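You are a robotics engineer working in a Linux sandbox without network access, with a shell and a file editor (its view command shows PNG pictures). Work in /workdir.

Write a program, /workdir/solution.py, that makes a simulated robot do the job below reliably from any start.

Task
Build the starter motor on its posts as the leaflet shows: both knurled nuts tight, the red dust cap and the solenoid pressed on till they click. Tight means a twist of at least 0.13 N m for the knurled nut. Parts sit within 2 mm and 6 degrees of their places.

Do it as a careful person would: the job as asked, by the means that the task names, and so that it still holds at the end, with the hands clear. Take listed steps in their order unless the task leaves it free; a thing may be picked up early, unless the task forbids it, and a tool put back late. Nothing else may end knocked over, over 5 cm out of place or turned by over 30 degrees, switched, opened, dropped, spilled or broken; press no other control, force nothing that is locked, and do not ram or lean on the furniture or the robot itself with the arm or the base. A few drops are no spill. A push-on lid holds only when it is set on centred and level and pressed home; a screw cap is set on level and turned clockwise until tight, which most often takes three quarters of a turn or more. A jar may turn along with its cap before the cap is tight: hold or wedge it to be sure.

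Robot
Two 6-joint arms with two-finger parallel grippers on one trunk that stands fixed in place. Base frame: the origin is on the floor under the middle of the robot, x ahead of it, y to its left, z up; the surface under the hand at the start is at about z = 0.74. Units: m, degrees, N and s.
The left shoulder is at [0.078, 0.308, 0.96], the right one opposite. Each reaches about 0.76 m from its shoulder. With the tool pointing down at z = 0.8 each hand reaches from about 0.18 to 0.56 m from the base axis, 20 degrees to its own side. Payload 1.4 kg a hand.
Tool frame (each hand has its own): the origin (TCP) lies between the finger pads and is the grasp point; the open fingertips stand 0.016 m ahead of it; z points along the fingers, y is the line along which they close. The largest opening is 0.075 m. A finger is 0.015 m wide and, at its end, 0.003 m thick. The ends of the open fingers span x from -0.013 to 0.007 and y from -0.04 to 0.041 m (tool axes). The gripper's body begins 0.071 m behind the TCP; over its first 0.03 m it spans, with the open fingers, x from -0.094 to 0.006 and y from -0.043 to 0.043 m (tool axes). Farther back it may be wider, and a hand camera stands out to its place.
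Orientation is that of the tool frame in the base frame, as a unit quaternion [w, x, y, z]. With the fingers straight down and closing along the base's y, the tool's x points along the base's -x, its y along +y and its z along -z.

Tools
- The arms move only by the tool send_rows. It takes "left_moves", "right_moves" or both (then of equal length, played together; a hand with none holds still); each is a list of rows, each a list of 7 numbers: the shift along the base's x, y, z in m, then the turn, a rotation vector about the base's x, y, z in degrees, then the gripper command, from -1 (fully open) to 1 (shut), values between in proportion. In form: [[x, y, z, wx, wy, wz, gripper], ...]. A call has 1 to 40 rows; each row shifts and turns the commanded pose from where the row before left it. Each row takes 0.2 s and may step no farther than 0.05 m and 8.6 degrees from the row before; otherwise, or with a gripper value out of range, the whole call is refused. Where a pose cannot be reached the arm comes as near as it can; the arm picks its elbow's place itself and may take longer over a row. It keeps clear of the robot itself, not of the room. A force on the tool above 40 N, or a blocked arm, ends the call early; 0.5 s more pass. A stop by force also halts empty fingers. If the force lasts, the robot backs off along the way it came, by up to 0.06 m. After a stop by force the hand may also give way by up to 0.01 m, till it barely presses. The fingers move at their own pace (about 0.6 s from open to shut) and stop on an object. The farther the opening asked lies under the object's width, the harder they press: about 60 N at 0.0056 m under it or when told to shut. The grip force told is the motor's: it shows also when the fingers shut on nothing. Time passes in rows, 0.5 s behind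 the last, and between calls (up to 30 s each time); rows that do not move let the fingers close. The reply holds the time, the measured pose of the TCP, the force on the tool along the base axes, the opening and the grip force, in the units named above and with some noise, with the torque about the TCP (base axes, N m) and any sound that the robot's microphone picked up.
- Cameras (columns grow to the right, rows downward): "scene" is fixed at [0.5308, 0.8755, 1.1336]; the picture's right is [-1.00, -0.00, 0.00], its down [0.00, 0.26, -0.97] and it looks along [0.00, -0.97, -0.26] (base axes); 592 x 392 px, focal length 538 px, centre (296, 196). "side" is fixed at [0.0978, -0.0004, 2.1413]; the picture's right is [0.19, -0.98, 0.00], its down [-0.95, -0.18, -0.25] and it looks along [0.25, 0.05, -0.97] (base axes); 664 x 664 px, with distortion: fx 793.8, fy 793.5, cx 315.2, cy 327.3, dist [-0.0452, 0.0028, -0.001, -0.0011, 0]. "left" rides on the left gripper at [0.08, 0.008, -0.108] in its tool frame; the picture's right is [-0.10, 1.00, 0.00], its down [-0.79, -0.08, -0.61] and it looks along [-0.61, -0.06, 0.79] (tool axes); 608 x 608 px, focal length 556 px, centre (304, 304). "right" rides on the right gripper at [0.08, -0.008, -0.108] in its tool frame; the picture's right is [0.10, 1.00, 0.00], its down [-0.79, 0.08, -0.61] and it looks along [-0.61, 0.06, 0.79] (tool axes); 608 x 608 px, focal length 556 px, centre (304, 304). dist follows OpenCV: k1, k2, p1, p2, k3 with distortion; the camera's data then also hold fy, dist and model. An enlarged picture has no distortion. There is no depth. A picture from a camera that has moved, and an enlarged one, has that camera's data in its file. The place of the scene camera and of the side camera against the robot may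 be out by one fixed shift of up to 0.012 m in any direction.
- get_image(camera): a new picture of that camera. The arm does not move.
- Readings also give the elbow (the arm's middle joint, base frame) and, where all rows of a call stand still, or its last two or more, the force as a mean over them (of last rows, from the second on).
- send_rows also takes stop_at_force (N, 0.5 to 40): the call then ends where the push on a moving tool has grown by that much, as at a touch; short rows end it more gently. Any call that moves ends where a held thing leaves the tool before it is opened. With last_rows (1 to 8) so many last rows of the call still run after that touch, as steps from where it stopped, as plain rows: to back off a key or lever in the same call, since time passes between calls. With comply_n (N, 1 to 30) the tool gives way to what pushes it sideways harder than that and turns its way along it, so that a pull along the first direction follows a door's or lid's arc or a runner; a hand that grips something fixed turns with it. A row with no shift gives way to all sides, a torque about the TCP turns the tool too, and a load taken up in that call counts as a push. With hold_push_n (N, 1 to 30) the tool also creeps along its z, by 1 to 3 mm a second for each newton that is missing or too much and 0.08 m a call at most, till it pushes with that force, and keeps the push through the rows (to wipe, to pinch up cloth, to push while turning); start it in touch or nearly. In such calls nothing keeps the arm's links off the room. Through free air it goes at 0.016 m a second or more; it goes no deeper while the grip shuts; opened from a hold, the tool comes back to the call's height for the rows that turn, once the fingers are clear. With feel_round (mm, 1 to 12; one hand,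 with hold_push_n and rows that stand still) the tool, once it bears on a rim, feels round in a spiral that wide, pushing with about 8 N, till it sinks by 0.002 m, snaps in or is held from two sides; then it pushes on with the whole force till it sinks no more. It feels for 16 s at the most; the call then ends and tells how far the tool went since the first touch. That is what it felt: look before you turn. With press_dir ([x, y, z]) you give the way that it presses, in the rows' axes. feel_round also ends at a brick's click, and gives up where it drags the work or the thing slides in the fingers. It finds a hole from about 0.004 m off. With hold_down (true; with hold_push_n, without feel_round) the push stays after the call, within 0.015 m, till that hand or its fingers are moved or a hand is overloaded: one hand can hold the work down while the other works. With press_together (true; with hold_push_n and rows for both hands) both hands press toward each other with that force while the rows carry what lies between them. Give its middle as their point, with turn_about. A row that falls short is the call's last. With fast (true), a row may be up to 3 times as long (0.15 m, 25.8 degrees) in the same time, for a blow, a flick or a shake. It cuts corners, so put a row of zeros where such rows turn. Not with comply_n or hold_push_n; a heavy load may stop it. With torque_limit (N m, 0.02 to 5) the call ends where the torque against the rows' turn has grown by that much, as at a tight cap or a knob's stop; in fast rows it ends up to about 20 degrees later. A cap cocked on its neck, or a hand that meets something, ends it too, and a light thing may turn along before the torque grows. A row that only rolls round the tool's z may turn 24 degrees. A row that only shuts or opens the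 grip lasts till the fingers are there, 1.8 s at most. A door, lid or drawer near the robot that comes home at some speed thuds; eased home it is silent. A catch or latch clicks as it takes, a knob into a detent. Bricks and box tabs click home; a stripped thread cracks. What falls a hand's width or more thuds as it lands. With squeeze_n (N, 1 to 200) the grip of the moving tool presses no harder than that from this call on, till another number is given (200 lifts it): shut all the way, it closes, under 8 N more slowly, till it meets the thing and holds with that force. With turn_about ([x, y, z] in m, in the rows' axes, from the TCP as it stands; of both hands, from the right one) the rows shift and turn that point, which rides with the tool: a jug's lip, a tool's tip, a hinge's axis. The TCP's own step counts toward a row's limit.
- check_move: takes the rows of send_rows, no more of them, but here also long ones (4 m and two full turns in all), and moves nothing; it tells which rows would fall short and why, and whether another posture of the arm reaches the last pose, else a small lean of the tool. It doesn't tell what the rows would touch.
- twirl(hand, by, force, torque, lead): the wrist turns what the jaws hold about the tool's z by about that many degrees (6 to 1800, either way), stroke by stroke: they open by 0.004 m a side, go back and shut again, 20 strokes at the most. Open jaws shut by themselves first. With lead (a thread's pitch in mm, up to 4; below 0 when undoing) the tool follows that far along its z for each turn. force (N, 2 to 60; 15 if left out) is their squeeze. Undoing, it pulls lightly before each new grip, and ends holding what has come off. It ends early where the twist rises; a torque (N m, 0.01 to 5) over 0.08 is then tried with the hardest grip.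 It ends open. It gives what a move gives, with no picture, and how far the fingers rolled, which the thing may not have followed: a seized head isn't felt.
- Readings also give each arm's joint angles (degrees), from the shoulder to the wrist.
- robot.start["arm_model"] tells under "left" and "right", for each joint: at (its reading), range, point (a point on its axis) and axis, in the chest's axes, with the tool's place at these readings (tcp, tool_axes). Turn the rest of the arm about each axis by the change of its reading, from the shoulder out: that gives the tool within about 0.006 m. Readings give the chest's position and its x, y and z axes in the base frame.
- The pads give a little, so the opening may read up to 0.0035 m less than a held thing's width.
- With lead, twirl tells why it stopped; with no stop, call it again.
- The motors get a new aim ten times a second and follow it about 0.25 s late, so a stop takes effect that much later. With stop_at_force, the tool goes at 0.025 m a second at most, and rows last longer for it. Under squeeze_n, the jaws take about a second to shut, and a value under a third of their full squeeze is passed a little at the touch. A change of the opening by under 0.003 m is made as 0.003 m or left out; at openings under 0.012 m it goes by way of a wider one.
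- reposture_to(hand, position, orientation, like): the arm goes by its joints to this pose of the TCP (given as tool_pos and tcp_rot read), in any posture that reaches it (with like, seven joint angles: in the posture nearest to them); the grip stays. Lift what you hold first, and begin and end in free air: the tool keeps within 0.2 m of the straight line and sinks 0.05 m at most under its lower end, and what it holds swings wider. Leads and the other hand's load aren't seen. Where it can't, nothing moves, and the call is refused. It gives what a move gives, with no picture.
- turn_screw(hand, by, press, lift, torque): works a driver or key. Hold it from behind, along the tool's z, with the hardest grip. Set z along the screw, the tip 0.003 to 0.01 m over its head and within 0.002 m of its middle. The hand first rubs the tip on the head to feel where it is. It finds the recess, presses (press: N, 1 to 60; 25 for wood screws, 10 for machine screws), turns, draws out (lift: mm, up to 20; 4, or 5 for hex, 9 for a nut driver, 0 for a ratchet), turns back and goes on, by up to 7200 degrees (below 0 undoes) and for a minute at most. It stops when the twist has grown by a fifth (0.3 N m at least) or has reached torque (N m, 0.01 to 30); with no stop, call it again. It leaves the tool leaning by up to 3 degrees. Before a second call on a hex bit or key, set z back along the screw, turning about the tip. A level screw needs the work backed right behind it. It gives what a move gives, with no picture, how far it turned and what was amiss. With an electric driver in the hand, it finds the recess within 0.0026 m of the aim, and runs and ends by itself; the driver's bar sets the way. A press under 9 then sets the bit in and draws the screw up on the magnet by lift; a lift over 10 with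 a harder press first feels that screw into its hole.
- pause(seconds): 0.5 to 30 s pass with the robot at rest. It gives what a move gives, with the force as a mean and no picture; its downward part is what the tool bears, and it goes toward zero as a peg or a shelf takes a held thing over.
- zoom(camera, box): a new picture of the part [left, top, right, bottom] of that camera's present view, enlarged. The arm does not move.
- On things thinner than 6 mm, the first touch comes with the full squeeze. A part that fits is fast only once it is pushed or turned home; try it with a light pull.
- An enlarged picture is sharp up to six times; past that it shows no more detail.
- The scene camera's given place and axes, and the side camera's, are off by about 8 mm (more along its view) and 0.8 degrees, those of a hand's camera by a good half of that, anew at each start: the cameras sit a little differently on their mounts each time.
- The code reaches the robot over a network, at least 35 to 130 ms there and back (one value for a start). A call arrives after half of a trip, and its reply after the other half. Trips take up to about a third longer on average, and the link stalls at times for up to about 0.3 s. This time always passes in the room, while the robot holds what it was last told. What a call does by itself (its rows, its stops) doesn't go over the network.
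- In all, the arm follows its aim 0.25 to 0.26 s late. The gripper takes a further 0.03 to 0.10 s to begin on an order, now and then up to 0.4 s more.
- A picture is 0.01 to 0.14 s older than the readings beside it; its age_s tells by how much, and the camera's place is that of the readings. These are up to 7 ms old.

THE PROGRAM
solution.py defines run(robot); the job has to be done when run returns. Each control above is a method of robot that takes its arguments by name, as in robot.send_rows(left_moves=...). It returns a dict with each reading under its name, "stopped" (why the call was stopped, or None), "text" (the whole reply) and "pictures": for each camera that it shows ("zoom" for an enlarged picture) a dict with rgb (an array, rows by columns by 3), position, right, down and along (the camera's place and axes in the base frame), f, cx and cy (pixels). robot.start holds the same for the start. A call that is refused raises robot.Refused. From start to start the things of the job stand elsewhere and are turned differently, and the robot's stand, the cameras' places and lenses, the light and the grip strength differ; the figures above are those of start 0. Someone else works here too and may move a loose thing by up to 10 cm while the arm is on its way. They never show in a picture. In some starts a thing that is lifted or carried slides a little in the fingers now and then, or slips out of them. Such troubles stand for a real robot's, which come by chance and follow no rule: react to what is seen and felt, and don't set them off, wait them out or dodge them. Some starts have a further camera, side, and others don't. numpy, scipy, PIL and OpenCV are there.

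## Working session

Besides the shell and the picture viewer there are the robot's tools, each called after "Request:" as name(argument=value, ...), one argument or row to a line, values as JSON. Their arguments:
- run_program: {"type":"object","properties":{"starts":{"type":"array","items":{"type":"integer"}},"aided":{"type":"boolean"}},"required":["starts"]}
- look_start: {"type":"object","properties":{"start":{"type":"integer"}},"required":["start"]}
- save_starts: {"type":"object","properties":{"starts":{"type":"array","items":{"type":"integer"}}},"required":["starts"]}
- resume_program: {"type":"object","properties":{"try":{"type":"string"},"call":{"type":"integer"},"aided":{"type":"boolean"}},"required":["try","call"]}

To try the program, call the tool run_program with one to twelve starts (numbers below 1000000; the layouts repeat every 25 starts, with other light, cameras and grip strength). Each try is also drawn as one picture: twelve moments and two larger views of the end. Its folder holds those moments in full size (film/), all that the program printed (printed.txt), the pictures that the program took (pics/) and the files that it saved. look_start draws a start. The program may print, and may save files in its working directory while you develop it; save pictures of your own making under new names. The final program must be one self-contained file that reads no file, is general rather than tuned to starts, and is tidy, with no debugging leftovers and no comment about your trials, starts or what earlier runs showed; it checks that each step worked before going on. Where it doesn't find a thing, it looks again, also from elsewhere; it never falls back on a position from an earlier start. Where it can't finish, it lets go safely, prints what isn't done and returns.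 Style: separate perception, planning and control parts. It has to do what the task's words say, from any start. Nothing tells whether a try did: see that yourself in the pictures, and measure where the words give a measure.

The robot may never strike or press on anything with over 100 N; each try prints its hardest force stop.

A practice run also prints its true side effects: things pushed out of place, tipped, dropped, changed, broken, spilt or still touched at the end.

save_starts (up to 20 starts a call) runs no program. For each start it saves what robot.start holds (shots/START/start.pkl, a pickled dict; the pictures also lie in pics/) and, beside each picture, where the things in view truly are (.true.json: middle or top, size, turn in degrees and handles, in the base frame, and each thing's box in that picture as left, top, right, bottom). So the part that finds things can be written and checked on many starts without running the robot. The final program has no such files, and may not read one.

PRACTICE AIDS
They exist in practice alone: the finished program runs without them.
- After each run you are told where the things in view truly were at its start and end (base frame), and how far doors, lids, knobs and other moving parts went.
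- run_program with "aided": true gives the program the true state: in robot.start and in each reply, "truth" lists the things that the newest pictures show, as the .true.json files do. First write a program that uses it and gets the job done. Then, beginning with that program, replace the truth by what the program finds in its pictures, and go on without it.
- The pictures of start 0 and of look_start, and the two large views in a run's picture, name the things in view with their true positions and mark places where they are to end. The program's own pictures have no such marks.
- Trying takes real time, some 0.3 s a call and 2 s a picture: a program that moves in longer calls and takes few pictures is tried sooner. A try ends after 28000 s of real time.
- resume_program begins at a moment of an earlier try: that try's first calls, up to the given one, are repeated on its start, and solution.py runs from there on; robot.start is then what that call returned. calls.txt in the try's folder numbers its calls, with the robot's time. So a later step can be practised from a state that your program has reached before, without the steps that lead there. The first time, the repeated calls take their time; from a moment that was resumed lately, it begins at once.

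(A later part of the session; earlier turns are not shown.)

View /workdir/scratch/m.png

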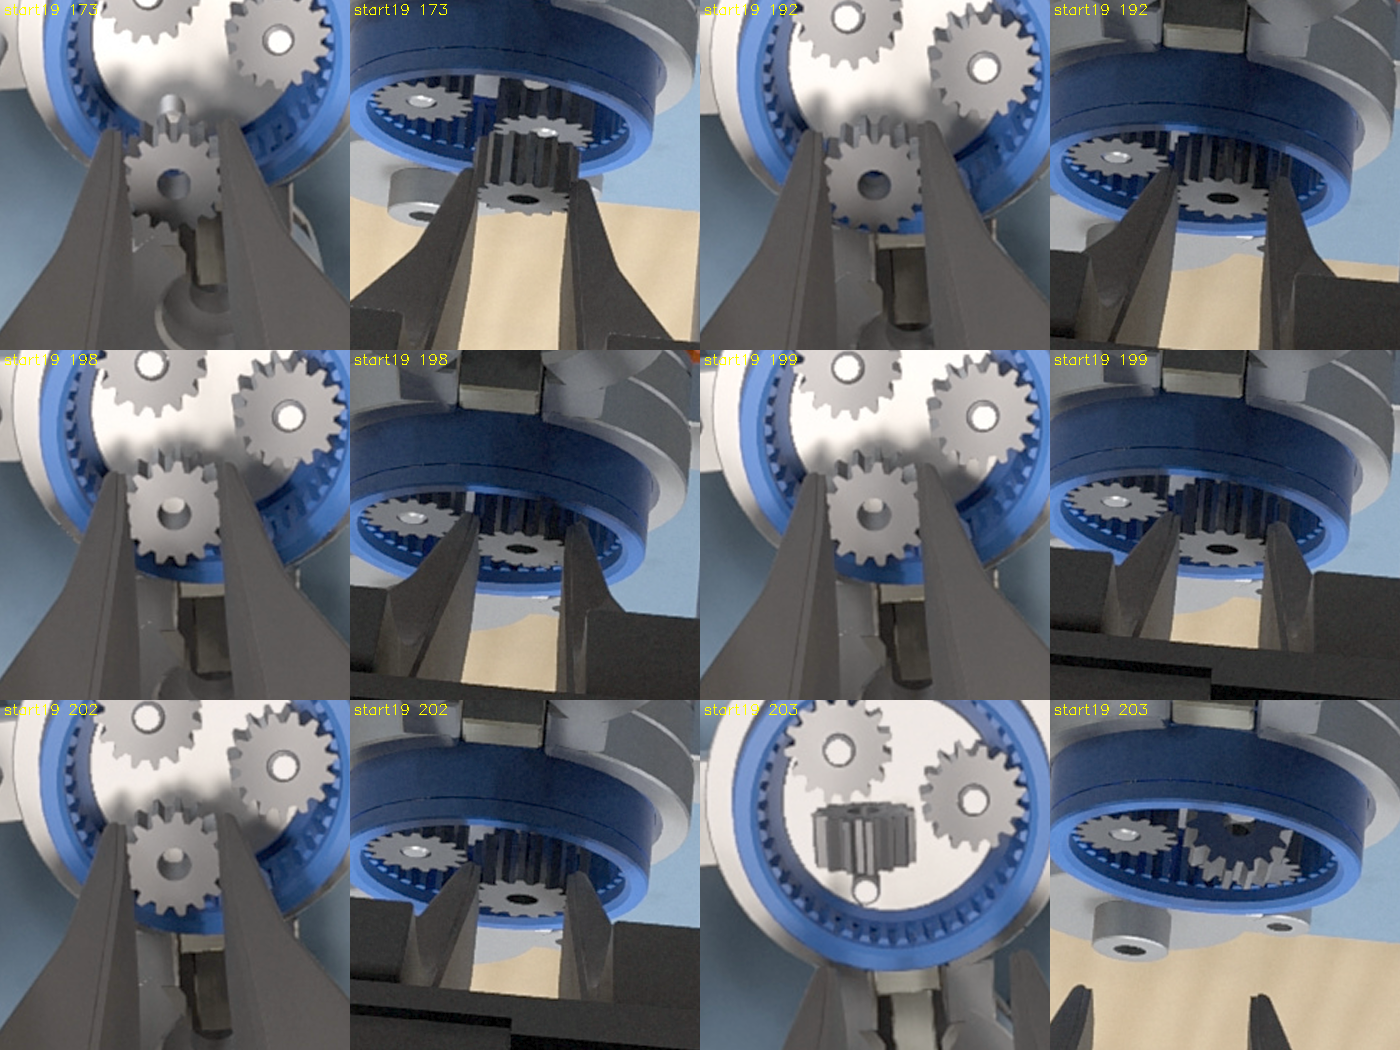

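```bash
cd /workdir && wc -l src/*.py && ls runs | tail -20
```

```text
   104 src/a_geometry.py
    89 src/b_kinematics.py
   282 src/c_solids.py
   160 src/d_parts.py
     2 src/devnote.py
   274 src/e_fitting.py
    90 src/ee_colours.py
   132 src/f_calibration.py
   203 src/g_world.py
   308 src/h_grasps.py
   269 src/i_routes.py
   277 src/j_arms.py
   215 src/k_sight.py
   296 src/l_survey.py
   111 src/m_mover.py
   116 src/mm_scout.py
   163 src/n_handling.py
   329 src/o_insertion.py
   183 src/p_job.py
  3603 total
036_start4
036_start5
036_start6
036_start7
036_start9
037_start87
038_start87
039_start87
040_start11
040_start12
040_start13
040_start16
040_start17
040_start18
040_start19
040_start20
040_start21
040_start22
040_start23
040_start8
```

```bash
cd /workdir && cat src/a_geometry.py src/b_kinematics.py src/c_solids.py
```

```text
import copy
import functools
import itertools
import math

import cv2
import numpy as np
from scipy.spatial.transform import Rotation

from devnote import note

MM = 1e-3
EX, EY, EZ = np.eye(3)


def unit(v):
    v = np.asarray(v, float)
    return v / max(np.linalg.norm(v), 1e-12)


def cross(a, b):
    return np.array([a[1] * b[2] - a[2] * b[1], a[2] * b[0] - a[0] * b[2], a[0] * b[1] - a[1] * b[0]])


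def rot(vector):
    """Rotation matrix of a rotation vector in radians."""
    return cv2.Rodrigues(np.asarray(vector, float))[0]


def turn(axis, degrees):
    return rot(unit(axis) * math.radians(degrees))


def rotvec(R):
    return Rotation.from_matrix(R).as_rotvec()


def pose(R=None, p=(0, 0, 0)):
    T = np.eye(4)
    if R is not None:
        T[:3, :3] = R
    T[:3, 3] = p
    return T


def inv(T):
    return pose(T[:3, :3].T, -T[:3, :3].T @ T[:3, 3])


def apply(T, points):
    return np.asarray(points) @ T[:3, :3].T + T[:3, 3]


def shifted(T, by):
    return pose(T[:3, :3], T[:3, 3] + by)


def turned_about(T, R, point):
    return pose(R @ T[:3, :3], point + R @ (T[:3, 3] - point))


def angle_between(a, b):
    return math.degrees(math.atan2(np.linalg.norm(cross(a, b)), np.dot(a, b)))


def aligning(a, b):
    """The smallest rotation that takes direction a to direction b."""
    axis = cross(a, b)
    if np.linalg.norm(axis) < 1e-9:
        axis = cross(a, EX if abs(unit(a)[0]) < 0.9 else EY)
    return turn(axis, angle_between(a, b))


def frame_from(z, x):
    z = unit(z)
    y = unit(cross(z, x))
    return np.column_stack([cross(y, z), y, z])


def gap(A, B):
    """Distance (m) and angle (degrees) between two poses."""
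    return np.linalg.norm(A[:3, 3] - B[:3, 3]), math.degrees(np.linalg.norm(rotvec(A[:3, :3] @ B[:3, :3].T)))


def blend(A, B, s):
    R = rot(s * rotvec(B[:3, :3] @ A[:3, :3].T)) @ A[:3, :3]
    return pose(R, A[:3, 3] + s * (B[:3, 3] - A[:3, 3]))


def heading(degrees):
    return np.array([math.cos(math.radians(degrees)), math.sin(math.radians(degrees)), 0.0])


def yaw_of(v):
    return math.degrees(math.atan2(v[1], v[0]))


def wrap(degrees, period=360.0):
    return (degrees + period / 2) % period - period / 2


def upright(T, point):
    """The pose stood straight up about one of its own points."""
    return turned_about(T, aligning(T[:3, 2], EZ), apply(T, point))
from a_geometry import *

HANDS = ("left", "right")
SIDE = {"left": 1.0, "right": -1.0}
SHOULDER = np.array([0.06, 0.3, 0.96])
SHOULDER_OUT, UPPER_ARM, FOREARM, FOREARM_BEND, WRIST_LINK = 0.02, 0.264, 0.25224, 13.76, 0.074
WRIST_IN_TOOL = np.array([-0.044, 0.0, -0.1663])
HAND_MASS_AT, SAG_PER_METRE = np.array([-0.04, 0, -0.12]), np.array([0, 1.27, 0.7, 3.2, 3.4, 0])
JOINT_LOW = np.array([-148.0, -88.0, 2.0, -88.0, 2.0, -118.0])
JOINT_HIGH = np.array([173.0, 118.0, 175.0, 88.0, 178.0, 118.0])
# How each arm truly stands, against where its readings and orders take it to stand. The calibration keeps this up.
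AS_READ = np.eye(4)
ARM_STANDS = {hand: AS_READ for hand in HANDS}


def arm_chain(hand, q, stand=None):
    """Tool pose, and a point on the axis and the axis of each of the six joints."""
    side, stand = SIDE[hand], ARM_STANDS[hand] if stand is None else stand
    out = heading(-side * q[0])
    normal = cross(EZ, out)

    def leaning(degrees):
        return out * math.sin(math.radians(degrees)) + EZ * math.cos(math.radians(degrees))

    base = SHOULDER * [1, side, 1]
    shoulder = base + SHOULDER_OUT * out
    elbow = shoulder + UPPER_ARM * leaning(q[1])
    wrist = elbow + FOREARM * leaning(q[1] + q[2] - FOREARM_BEND)
    link = leaning(q[1] + q[2] + q[3])
    hinge = wrist + WRIST_LINK * link
    hinge_axis = side * cross(link, normal)
    R = turn(hinge_axis, q[4] - 90) @ np.column_stack([cross(normal, link), normal, link])
    roll_axis = -side * R[:, 2]
    R = turn(roll_axis, q[5]) @ R
    points = np.array([base, shoulder, elbow, wrist, hinge, hinge])
    axes = np.array([-side * EZ, normal, normal, normal, hinge_axis, roll_axis])
    return stand @ pose(R, hinge - R @ WRIST_IN_TOOL), apply(stand, points), axes @ stand[:3, :3].T


def solve_joints(hand, poses):
    """Joint angles for tool poses (n, 4, 4), and by how many degrees each stays inside the joints' ranges."""
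    poses = inv(ARM_STANDS[hand]) @ np.asarray(poses).reshape(-1, 4, 4)
    side = SIDE[hand]
    x, z = poses[:, :3, 0], poses[:, :3, 2]
    hinge = poses[:, :3, 3] + poses[:, :3, :3] @ WRIST_IN_TOOL - SHOULDER * [1, side, 1]
    yaw = np.arctan2(hinge[:, 1], hinge[:, 0])
    c, s, zero = np.cos(yaw), np.sin(yaw), np.zeros(len(yaw))
    out, normal = np.stack([c, s, zero], 1), np.stack([-s, c, zero], 1)
    pitch = np.arctan2((z * out).sum(1), z[:, 2]) % (2 * np.pi)
    swing = np.arcsin(np.clip((z * normal).sum(1), -1, 1))
    x0 = out * np.cos(pitch)[:, None] - EZ * np.sin(pitch)[:, None]
    roll = np.arctan2((np.cross(x0, x) * z).sum(1), (x0 * x).sum(1))
    r = np.hypot(hinge[:, 0], hinge[:, 1]) - SHOULDER_OUT - WRIST_LINK * np.sin(pitch)
    h = hinge[:, 2] - WRIST_LINK * np.cos(pitch)
    reach = np.hypot(r, h)
    bend = np.arccos(np.clip((reach ** 2 - UPPER_ARM ** 2 - FOREARM ** 2) / (2 * UPPER_ARM * FOREARM), -1, 1))
    lift = np.arctan2(r, h) - np.arctan2(FOREARM * np.sin(bend), UPPER_ARM + FOREARM * np.cos(bend))
    q = np.degrees(np.stack([-side * yaw, lift, bend, pitch - lift - bend, side * swing, -side * roll], 1))
    q += [0, 0, FOREARM_BEND, -FOREARM_BEND, 90, 0]
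    margin = np.minimum(q - JOINT_LOW, JOINT_HIGH - q).min(1)
    return q, np.minimum(margin, (UPPER_ARM + FOREARM - reach) / MM)


def jacobian(hand, q, point):
    """Shift of a point that rides with the tool, and the tool's turn (radians), for a degree of each joint."""
    _, points, axes = arm_chain(hand, q)
    return np.vstack([np.cross(axes, point - points).T, axes.T]) * math.pi / 180


def sag(hand, q):
    """By how many degrees the links bend at each joint under the weight of the hand."""
    tool, points, axes = arm_chain(hand, q, AS_READ)
    levers = apply(tool, HAND_MASS_AT) - points
    return SAG_PER_METRE * (axes[:, 1] * levers[:, 0] - axes[:, 0] * levers[:, 1])


def tool_reading(reply, hand):
    w, x, y, z = reply[hand + "_tcp_rot"]
    return pose(Rotation.from_quat([x, y, z, w]).as_matrix(), reply[hand + "_tool_pos"])


def joint_reading(reply, hand):
    """The joint angles of a reply, refined with its reading of the tool's pose."""
    q, read = np.delete(np.array(reply[hand + "_joint angles"], float), 2), tool_reading(reply, hand)
    tool = arm_chain(hand, q, AS_READ)[0]
    weights = np.repeat([1 / (0.1 * MM), 1 / 1e-3], 3)
    miss = np.r_[read[:3, 3] - tool[:3, 3], rotvec(read[:3, :3] @ tool[:3, :3].T)] * weights
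    rates = jacobian(hand, q, apply(ARM_STANDS[hand], tool[:3, 3])) * weights[:, None]
    return q + np.linalg.solve(rates.T @ rates + np.eye(6) / 0.04 ** 2, rates.T @ miss)
from a_geometry import *
from scipy.spatial import ConvexHull

SKIN = 0.06 * MM
PATCH_POINTS = 24


class Tube:
    """A cylinder along z, in mm. Bevels: outer bottom, outer top, inner bottom, inner top.

    notch is the (heading, half angle) of a sector that shows no edges; rough is how uneven the wall is."""

    def __init__(self, r, z0, z1, paint, bore=0.0, bevels=(), at=(0.0, 0.0), rough=0.0, notch=(0, 0), outline=True):
        self.r, self.z0, self.z1, self.bore = r * MM, z0 * MM, z1 * MM, bore * MM
        self.bevels = [b * MM for b in (tuple(bevels) + (0.0,) * 4)[:4]]
        self.at, self.paint, self.rough, self.outline = np.array(at) * MM, paint, rough * MM, outline
        self.notch = notch

    def placed(self, T):
        """A copy at an upright pose."""
        other = copy.copy(self)
        other.at, other.z0, other.z1 = apply(T, [*self.at, 0])[:2], self.z0 + T[2, 3], self.z1 + T[2, 3]
        other.notch = self.notch[0] + yaw_of(T[:3, 0]), self.notch[1]
        return other

    def profile(self):
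        low, high, low_in, high_in = self.bevels
        r, bore, z0, z1 = self.r, self.bore, self.z0, self.z1
        corners = np.array([(bore + low_in, z0), (r - low, z0), (r, z0 + low), (r, z1 - high), (r - high, z1),
                            (bore + high_in, z1), (bore, z1 - high_in), (bore, z0 + low_in)])
        return corners[np.linalg.norm(corners - np.roll(corners, 1, 0), axis=1) > 1e-9]

    def edges(self):
        corners = self.profile()
        for before, (r, z), after in zip(np.roll(corners, 1, 0), corners, np.roll(corners, -1, 0)):
            if r > 0:
                count = int(np.clip(4 * math.sqrt(r / MM), 7, 22)) * 4
                a = (np.arange(count) + 0.5) * 2 * np.pi / count
                a = a[np.abs(wrap(np.degrees(a) - self.notch[0])) >= self.notch[1]]
                out = np.stack([np.cos(a), np.sin(a), 0 * a], 1)
                faces = [out * d[1] - EZ * d[0] for d in (unit((r, z) - before), unit(after - (r, z)))]
                rough = self.rough if r > (self.r + self.bore) / 2 else 0.0
                yield out * r + [*self.at, z], np.cross(EZ, out), *faces, rough

    def cores(self):
        low, high, low_in, high_in = self.bevels
        hole = self.bore + SKIN if self.bore else 0.0
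        ends, inner = max(low, high), max(low_in, high_in)
        yield (*self.at, self.r - SKIN, hole, self.z0 + max(low, low_in) + SKIN, self.z1 - max(high, high_in) - SKIN)
        if ends or inner:
            yield (*self.at, self.r - ends - SKIN, hole + inner, self.z0 + SKIN, self.z1 - SKIN)

    def surface(self):
        corners = self.profile()
        for a, b in zip(corners, np.roll(corners, -1, 0)):
            for r, z in np.linspace(a, b, int(np.linalg.norm(b - a) / (4 * MM)) + 1, endpoint=False):
                if r > 0 and np.linalg.norm(b - a) > 1.5 * MM:
                    t = np.linspace(0, 2 * np.pi, int(r / (0.65 * MM)) + 4, endpoint=False)
                    yield np.stack([r * np.cos(t), r * np.sin(t), z + 0 * t], 1) + [*self.at, 0]


class Block:
    """A convex solid between two matching outlines, in mm."""

    def __init__(self, bottom, top, paint, outline=True):
        self.bottom, self.top = np.array(bottom, float) * MM, np.array(top, float) * MM
        self.paint, self.outline = paint, outline
        self.planes = np.unique(ConvexHull(np.vstack([self.bottom, self.top])).equations.round(7), axis=0)

    def placed(self, T):
        return Block(apply(T, self.bottom) / MM, apply(T, self.top) / MM, self.paint, self.outline)

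    def lines(self):
        yield from zip(self.bottom, np.roll(self.bottom, -1, 0))
        yield from zip(self.top, np.roll(self.top, -1, 0))
        yield from zip(self.bottom, self.top)

    def edges(self):
        for a, b in self.lines():
            length = np.linalg.norm(b - a)
            count = int(np.clip(length / (1.6 * MM), 1, 10 + length / (8 * MM)))
            points = a + np.outer((np.arange(count) + 0.5) / count, b - a)
            faces = self.planes[np.argsort(-(self.planes[:, :3] @ (a + b) / 2 + self.planes[:, 3]))[:2], :3]
            yield points, *(np.tile(v, (count, 1)) for v in (unit(b - a), *faces)), 0.0

    def surface(self):
        for a, b in self.lines():
            yield np.linspace(a, b, int(np.linalg.norm(b - a) / (5 * MM)) + 2)
        if len(self.top) == 4:
            a, b, c, d = self.top
            rows, columns = (int(np.linalg.norm(v) / (8 * MM)) + 2 for v in (d - a, b - a))
            yield np.linspace(np.linspace(a, d, rows), np.linspace(b, c, rows), columns)[1:-1, 1:-1].reshape(-1, 3)


class Label:
    """A sticker round the side of a tube, in mm and degrees. It has edges but no bulk."""

    outline = True

    def __init__(self, r, z0, z1, middle, half):
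        self.r, self.z0, self.z1, self.middle, self.half = r * MM, z0 * MM, z1 * MM, middle, half

    def placed(self, T):
        return Label(self.r / MM, (self.z0 + T[2, 3]) / MM, (self.z1 + T[2, 3]) / MM, self.middle + yaw_of(T[:3, 0]), self.half)

    def edges(self):
        out = np.array([heading(self.middle + a) for a in np.linspace(-self.half, self.half, 40)])
        for z in (self.z0, self.z1):
            yield out * self.r + EZ * z, np.cross(EZ, out), out, out, 0.0
        for end in (out[0], out[-1]):
            faces = np.tile(end, (16, 1))
            yield faces * self.r + np.outer(np.linspace(self.z0, self.z1, 16), EZ), 0 * faces + EZ, faces, faces, 0.0

    def surface(self):
        return ()

    def covers(self, points):
        x, y, z = points.T
        return ((np.hypot(x, y) > self.r - MM) & (z > self.z0) & (z < self.z1)
                & (np.abs(wrap(np.degrees(np.arctan2(y, x)) - self.middle)) < self.half))


def prism(outline, z0, z1, paint, **options):
    return Block([(x, y, z0) for x, y in outline], [(x, y, z1) for x, y in outline], paint, **options)


def box(x0, x1, y0, y1, z0, z1, paint, yaw=0.0, **options):
    corners = np.array([(x0, y0), (x1, y0), (x1, y1), (x0, y1)]) @ turn(EZ, yaw)[:2, :2].T
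    return prism(corners, z0, z1, paint, **options)


class Shape:
    """A rigid body of tubes and blocks, less a slot: its edges as a camera sees them, ray hits, distances."""

    def __init__(self, solids, slot=None):
        self.solids, self.slot = solids, slot and Shape([slot])
        tubes = [s for s in solids if isinstance(s, Tube)]
        blocks = [s for s in solids if isinstance(s, Block)]
        self.walls = [s for s in tubes if s.outline]
        self.cores = np.array([c for s in tubes for c in s.cores()]).reshape(-1, 6)
        most = max([len(s.planes) for s in blocks], default=1)
        self.planes = np.array([np.resize(s.planes, (most, 4)) for s in blocks]).reshape(-1, most, 4)
        self.paints = [s.paint for s in tubes for _ in s.cores()] + [s.paint for s in blocks]
        self.skin = np.vstack([p for s in solids for p in s.surface()])
        self.middle = (self.skin.min(0) + self.skin.max(0)) / 2
        self.radius = np.linalg.norm(self.skin - self.middle, axis=1).max() + MM
        self.girth = np.hypot(self.skin[:, 0], self.skin[:, 1]).max()
        self.ends = self.skin[:, 2].min(), self.skin[:, 2].max()

    @functools.lru_cache(64)
    def patches(self):
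        """The outer surface in patches of equal count, the middlemost point of each first, and their radii."""
        groups = [self.skin[np.abs(self.distance(self.skin)) < 0.5 * MM]]
        while len(groups[0]) > PATCH_POINTS:
            groups = [half for g in groups for half in np.array_split(g[np.argsort(g[:, np.ptp(g, axis=0).argmax()])], 2)]
        points = np.array([np.resize(g[np.argsort(np.linalg.norm(g - g.mean(0), axis=1))], (PATCH_POINTS, 3)) for g in groups])
        return points, np.linalg.norm(points - points[:, :1], axis=2).max(1)

    @functools.lru_cache(64)
    def hulls(self):
        """For each solid the corners of its convex hull."""
        clouds = [np.vstack(list(s.surface())) for s in self.solids if not isinstance(s, Label)]
        return [cloud[ConvexHull(cloud).vertices] for cloud in clouds]

    @functools.lru_cache(64)
    def bulk(self, nearest=-np.inf, farthest=0.0, count=200):
        """Points spread evenly through the shape, or through a layer between two distances (mm) from it."""
        room = (farthest + 1) * MM
        points = np.random.default_rng(0).uniform(self.skin.min(0) - room, self.skin.max(0) + room, (8000, 3))
        distance = self.distance(points) / MM
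        return points[(distance > nearest) & (distance < farthest)][:count]

    def hull_distance(self, points):
        """Distance from the cylinder about z that just holds the shape."""
        z = points[..., 2]
        across, along = np.hypot(points[..., 0], points[..., 1]) - self.girth, np.maximum(self.ends[0] - z, z - self.ends[1])
        return np.hypot(np.maximum(across, 0), np.maximum(along, 0)) + np.minimum(np.maximum(across, along), 0)

    @functools.lru_cache(64)
    def edges(self):
        """Rows of point, tangent, the normals of the two faces, and roughness."""
        rows = np.vstack([np.c_[p, t, m, n, np.full(len(p), rough)]
                          for s in self.solids if s.outline for p, t, m, n, rough in s.edges()])

        def beside(out, back):
            return [self.distance(rows[:, :3] + (out * rows[:, a:a + 3] + back * rows[:, b:b + 3]) * MM) for a, b in ((6, 9), (9, 6))]

        free = np.maximum(*beside(0.25, -0.1)) > SKIN
        seam = ((np.array(beside(0.4, -0.2)) < 0) & (np.array(beside(0.4, 0.2)) > 0.1 * MM)).any(0)
        return rows[free & ~seam & (self.distance(rows[:, :3]) < 0.5 * MM)]

    def limbs(self, eye):
        for s in self.walls:
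            offset = eye[:2] - s.at
            far = math.hypot(*offset)
            if far > s.r * 1.05:
                z0, z1 = s.z0 + s.bevels[0], s.z1 - s.bevels[1]
                count = int(np.clip((z1 - z0) / (1.5 * MM), 1, 10 + (z1 - z0) / (6 * MM)))
                rows = np.zeros((2, count, 5))
                for k, side in enumerate((-1, 1)):
                    a = math.atan2(offset[1], offset[0]) + side * math.acos(s.r / far)
                    rows[k, :, :2] = s.at + s.r * np.array([math.cos(a), math.sin(a)])
                rows[:, :, 2] = z0 + (np.arange(count) + 0.5) / count * (z1 - z0)
                rows[:, :, 3] = s.rough / 2
                yield rows.reshape(-1, 5)

    def outline(self, eye, most=600):
        """Edge points that are in view from eye: points, tangents, roughness, and whether each is a contour."""
        rows = self.edges()
        ray = eye - rows[:, :3]
        facing = [(ray * rows[:, k:k + 3]).sum(1) > 0 for k in (6, 9)]
        keep = facing[0] | facing[1]
        limbs = np.vstack([np.zeros((0, 5)), *self.limbs(eye)])
        points = np.vstack([rows[keep, :3], limbs[:, :3]])
        tangents = np.vstack([rows[keep, 3:6], np.tile(EZ, (len(limbs), 1))])
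        rough = np.r_[rows[keep, 12], limbs[:, 3]]
        contour = np.r_[(facing[0] ^ facing[1])[keep], np.ones(len(limbs), bool)]
        pick = np.arange(len(points))
        if len(pick) > 2 * most:
            pick = np.linspace(0, len(pick) - 1, 2 * most).astype(int)
        pick = pick[np.isinf(self.cast(eye, points[pick])[0])]
        return points[pick], tangents[pick], rough[pick], contour[pick]

    def cast(self, eye, points):
        """Where (0 to 1, or inf) the rays from eye to the points first enter the shape, and which solid they hit."""
        ray = points - eye
        ray = np.where(np.abs(ray) < 1e-9, 1e-9, ray)
        entries = []
        if len(self.cores):
            cx, cy, r, bore, z0, z1 = self.cores.T
            ox, oy = eye[0] - cx, eye[1] - cy
            a = (ray[:, 0] ** 2 + ray[:, 1] ** 2)[:, None]
            mid = -(ray[:, :1] * ox + ray[:, 1:2] * oy) / a
            miss = ox * ox + oy * oy - a * mid * mid
            outer, inner = (np.sqrt(np.maximum(v * v - miss, 0) / a) for v in (r, bore))
            ta, tb = (z0 - eye[2]) / ray[:, 2:], (z1 - eye[2]) / ray[:, 2:]
            enter = np.maximum(np.maximum(np.minimum(ta, tb), mid - outer), 0)
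            leave = np.minimum(np.minimum(np.maximum(ta, tb), mid + outer), 1)
            enter = np.where(np.abs(enter - mid) < inner, mid + inner, enter)
            entries.append(np.where(enter < leave, enter, np.inf))
        if len(self.planes):
            rate = np.einsum("nk,bpk->nbp", ray, self.planes[..., :3]) + 1e-15
            t = -(self.planes[..., :3] @ eye + self.planes[..., 3] + SKIN) / rate
            enter = np.maximum(np.where(rate < 0, t, 0).max(2), 0)
            leave = np.minimum(np.where(rate > 0, t, 1).min(2), 1)
            entries.append(np.where(enter < leave, enter, np.inf))
        entries = np.hstack(entries)
        if self.slot:
            rows, solids = np.nonzero(np.isfinite(entries))
            cut_away = self.slot.distance(eye + ray[rows] * entries[rows, solids, None]) < 0
            entries[rows[cut_away], solids[cut_away]] = np.inf
        return entries.min(1), entries.argmin(1)

    def distance(self, points):
        """Signed distance of the points from the surface, never too large."""
        nearest = np.full(len(points), np.inf)
        if len(self.cores):
            cx, cy, r, bore, z0, z1 = self.cores.T
            rho = np.hypot(points[:, :1] - cx, points[:, 1:2] - cy)
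            across = np.maximum(rho - r, np.where(bore > 0, bore - rho, -1))
            along = np.maximum(z0 - points[:, 2:], points[:, 2:] - z1)
            outside = np.hypot(np.maximum(across, 0), np.maximum(along, 0))
            nearest = (outside + np.minimum(np.maximum(across, along), 0)).min(1) - SKIN
        if len(self.planes):
            heights = points @ self.planes[..., :3].reshape(-1, 3).T + self.planes[..., 3].ravel()
            nearest = np.minimum(nearest, heights.reshape(len(points), *self.planes.shape[:2]).max(2).min(1))
        return np.maximum(nearest, -self.slot.distance(points)) if self.slot else nearest


def hidden(eye, points, bodies):
    """Which points lie behind any of the bodies, each a (shape, pose)."""
    mask = np.zeros(len(points), bool)
    ray = points - eye
    length = np.linalg.norm(ray, axis=1)
    for shape, T in bodies:
        middle = apply(T, shape.middle) - eye
        along = np.clip(ray @ middle / length ** 2, 0, 1)
        near = ~mask & (np.linalg.norm(ray * along[:, None] - middle, axis=1) < shape.radius)
        if near.any():
            back = inv(T)
            mask[near] = np.isfinite(shape.cast(apply(back, eye), apply(back, points[near]))[0])
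    return mask
```

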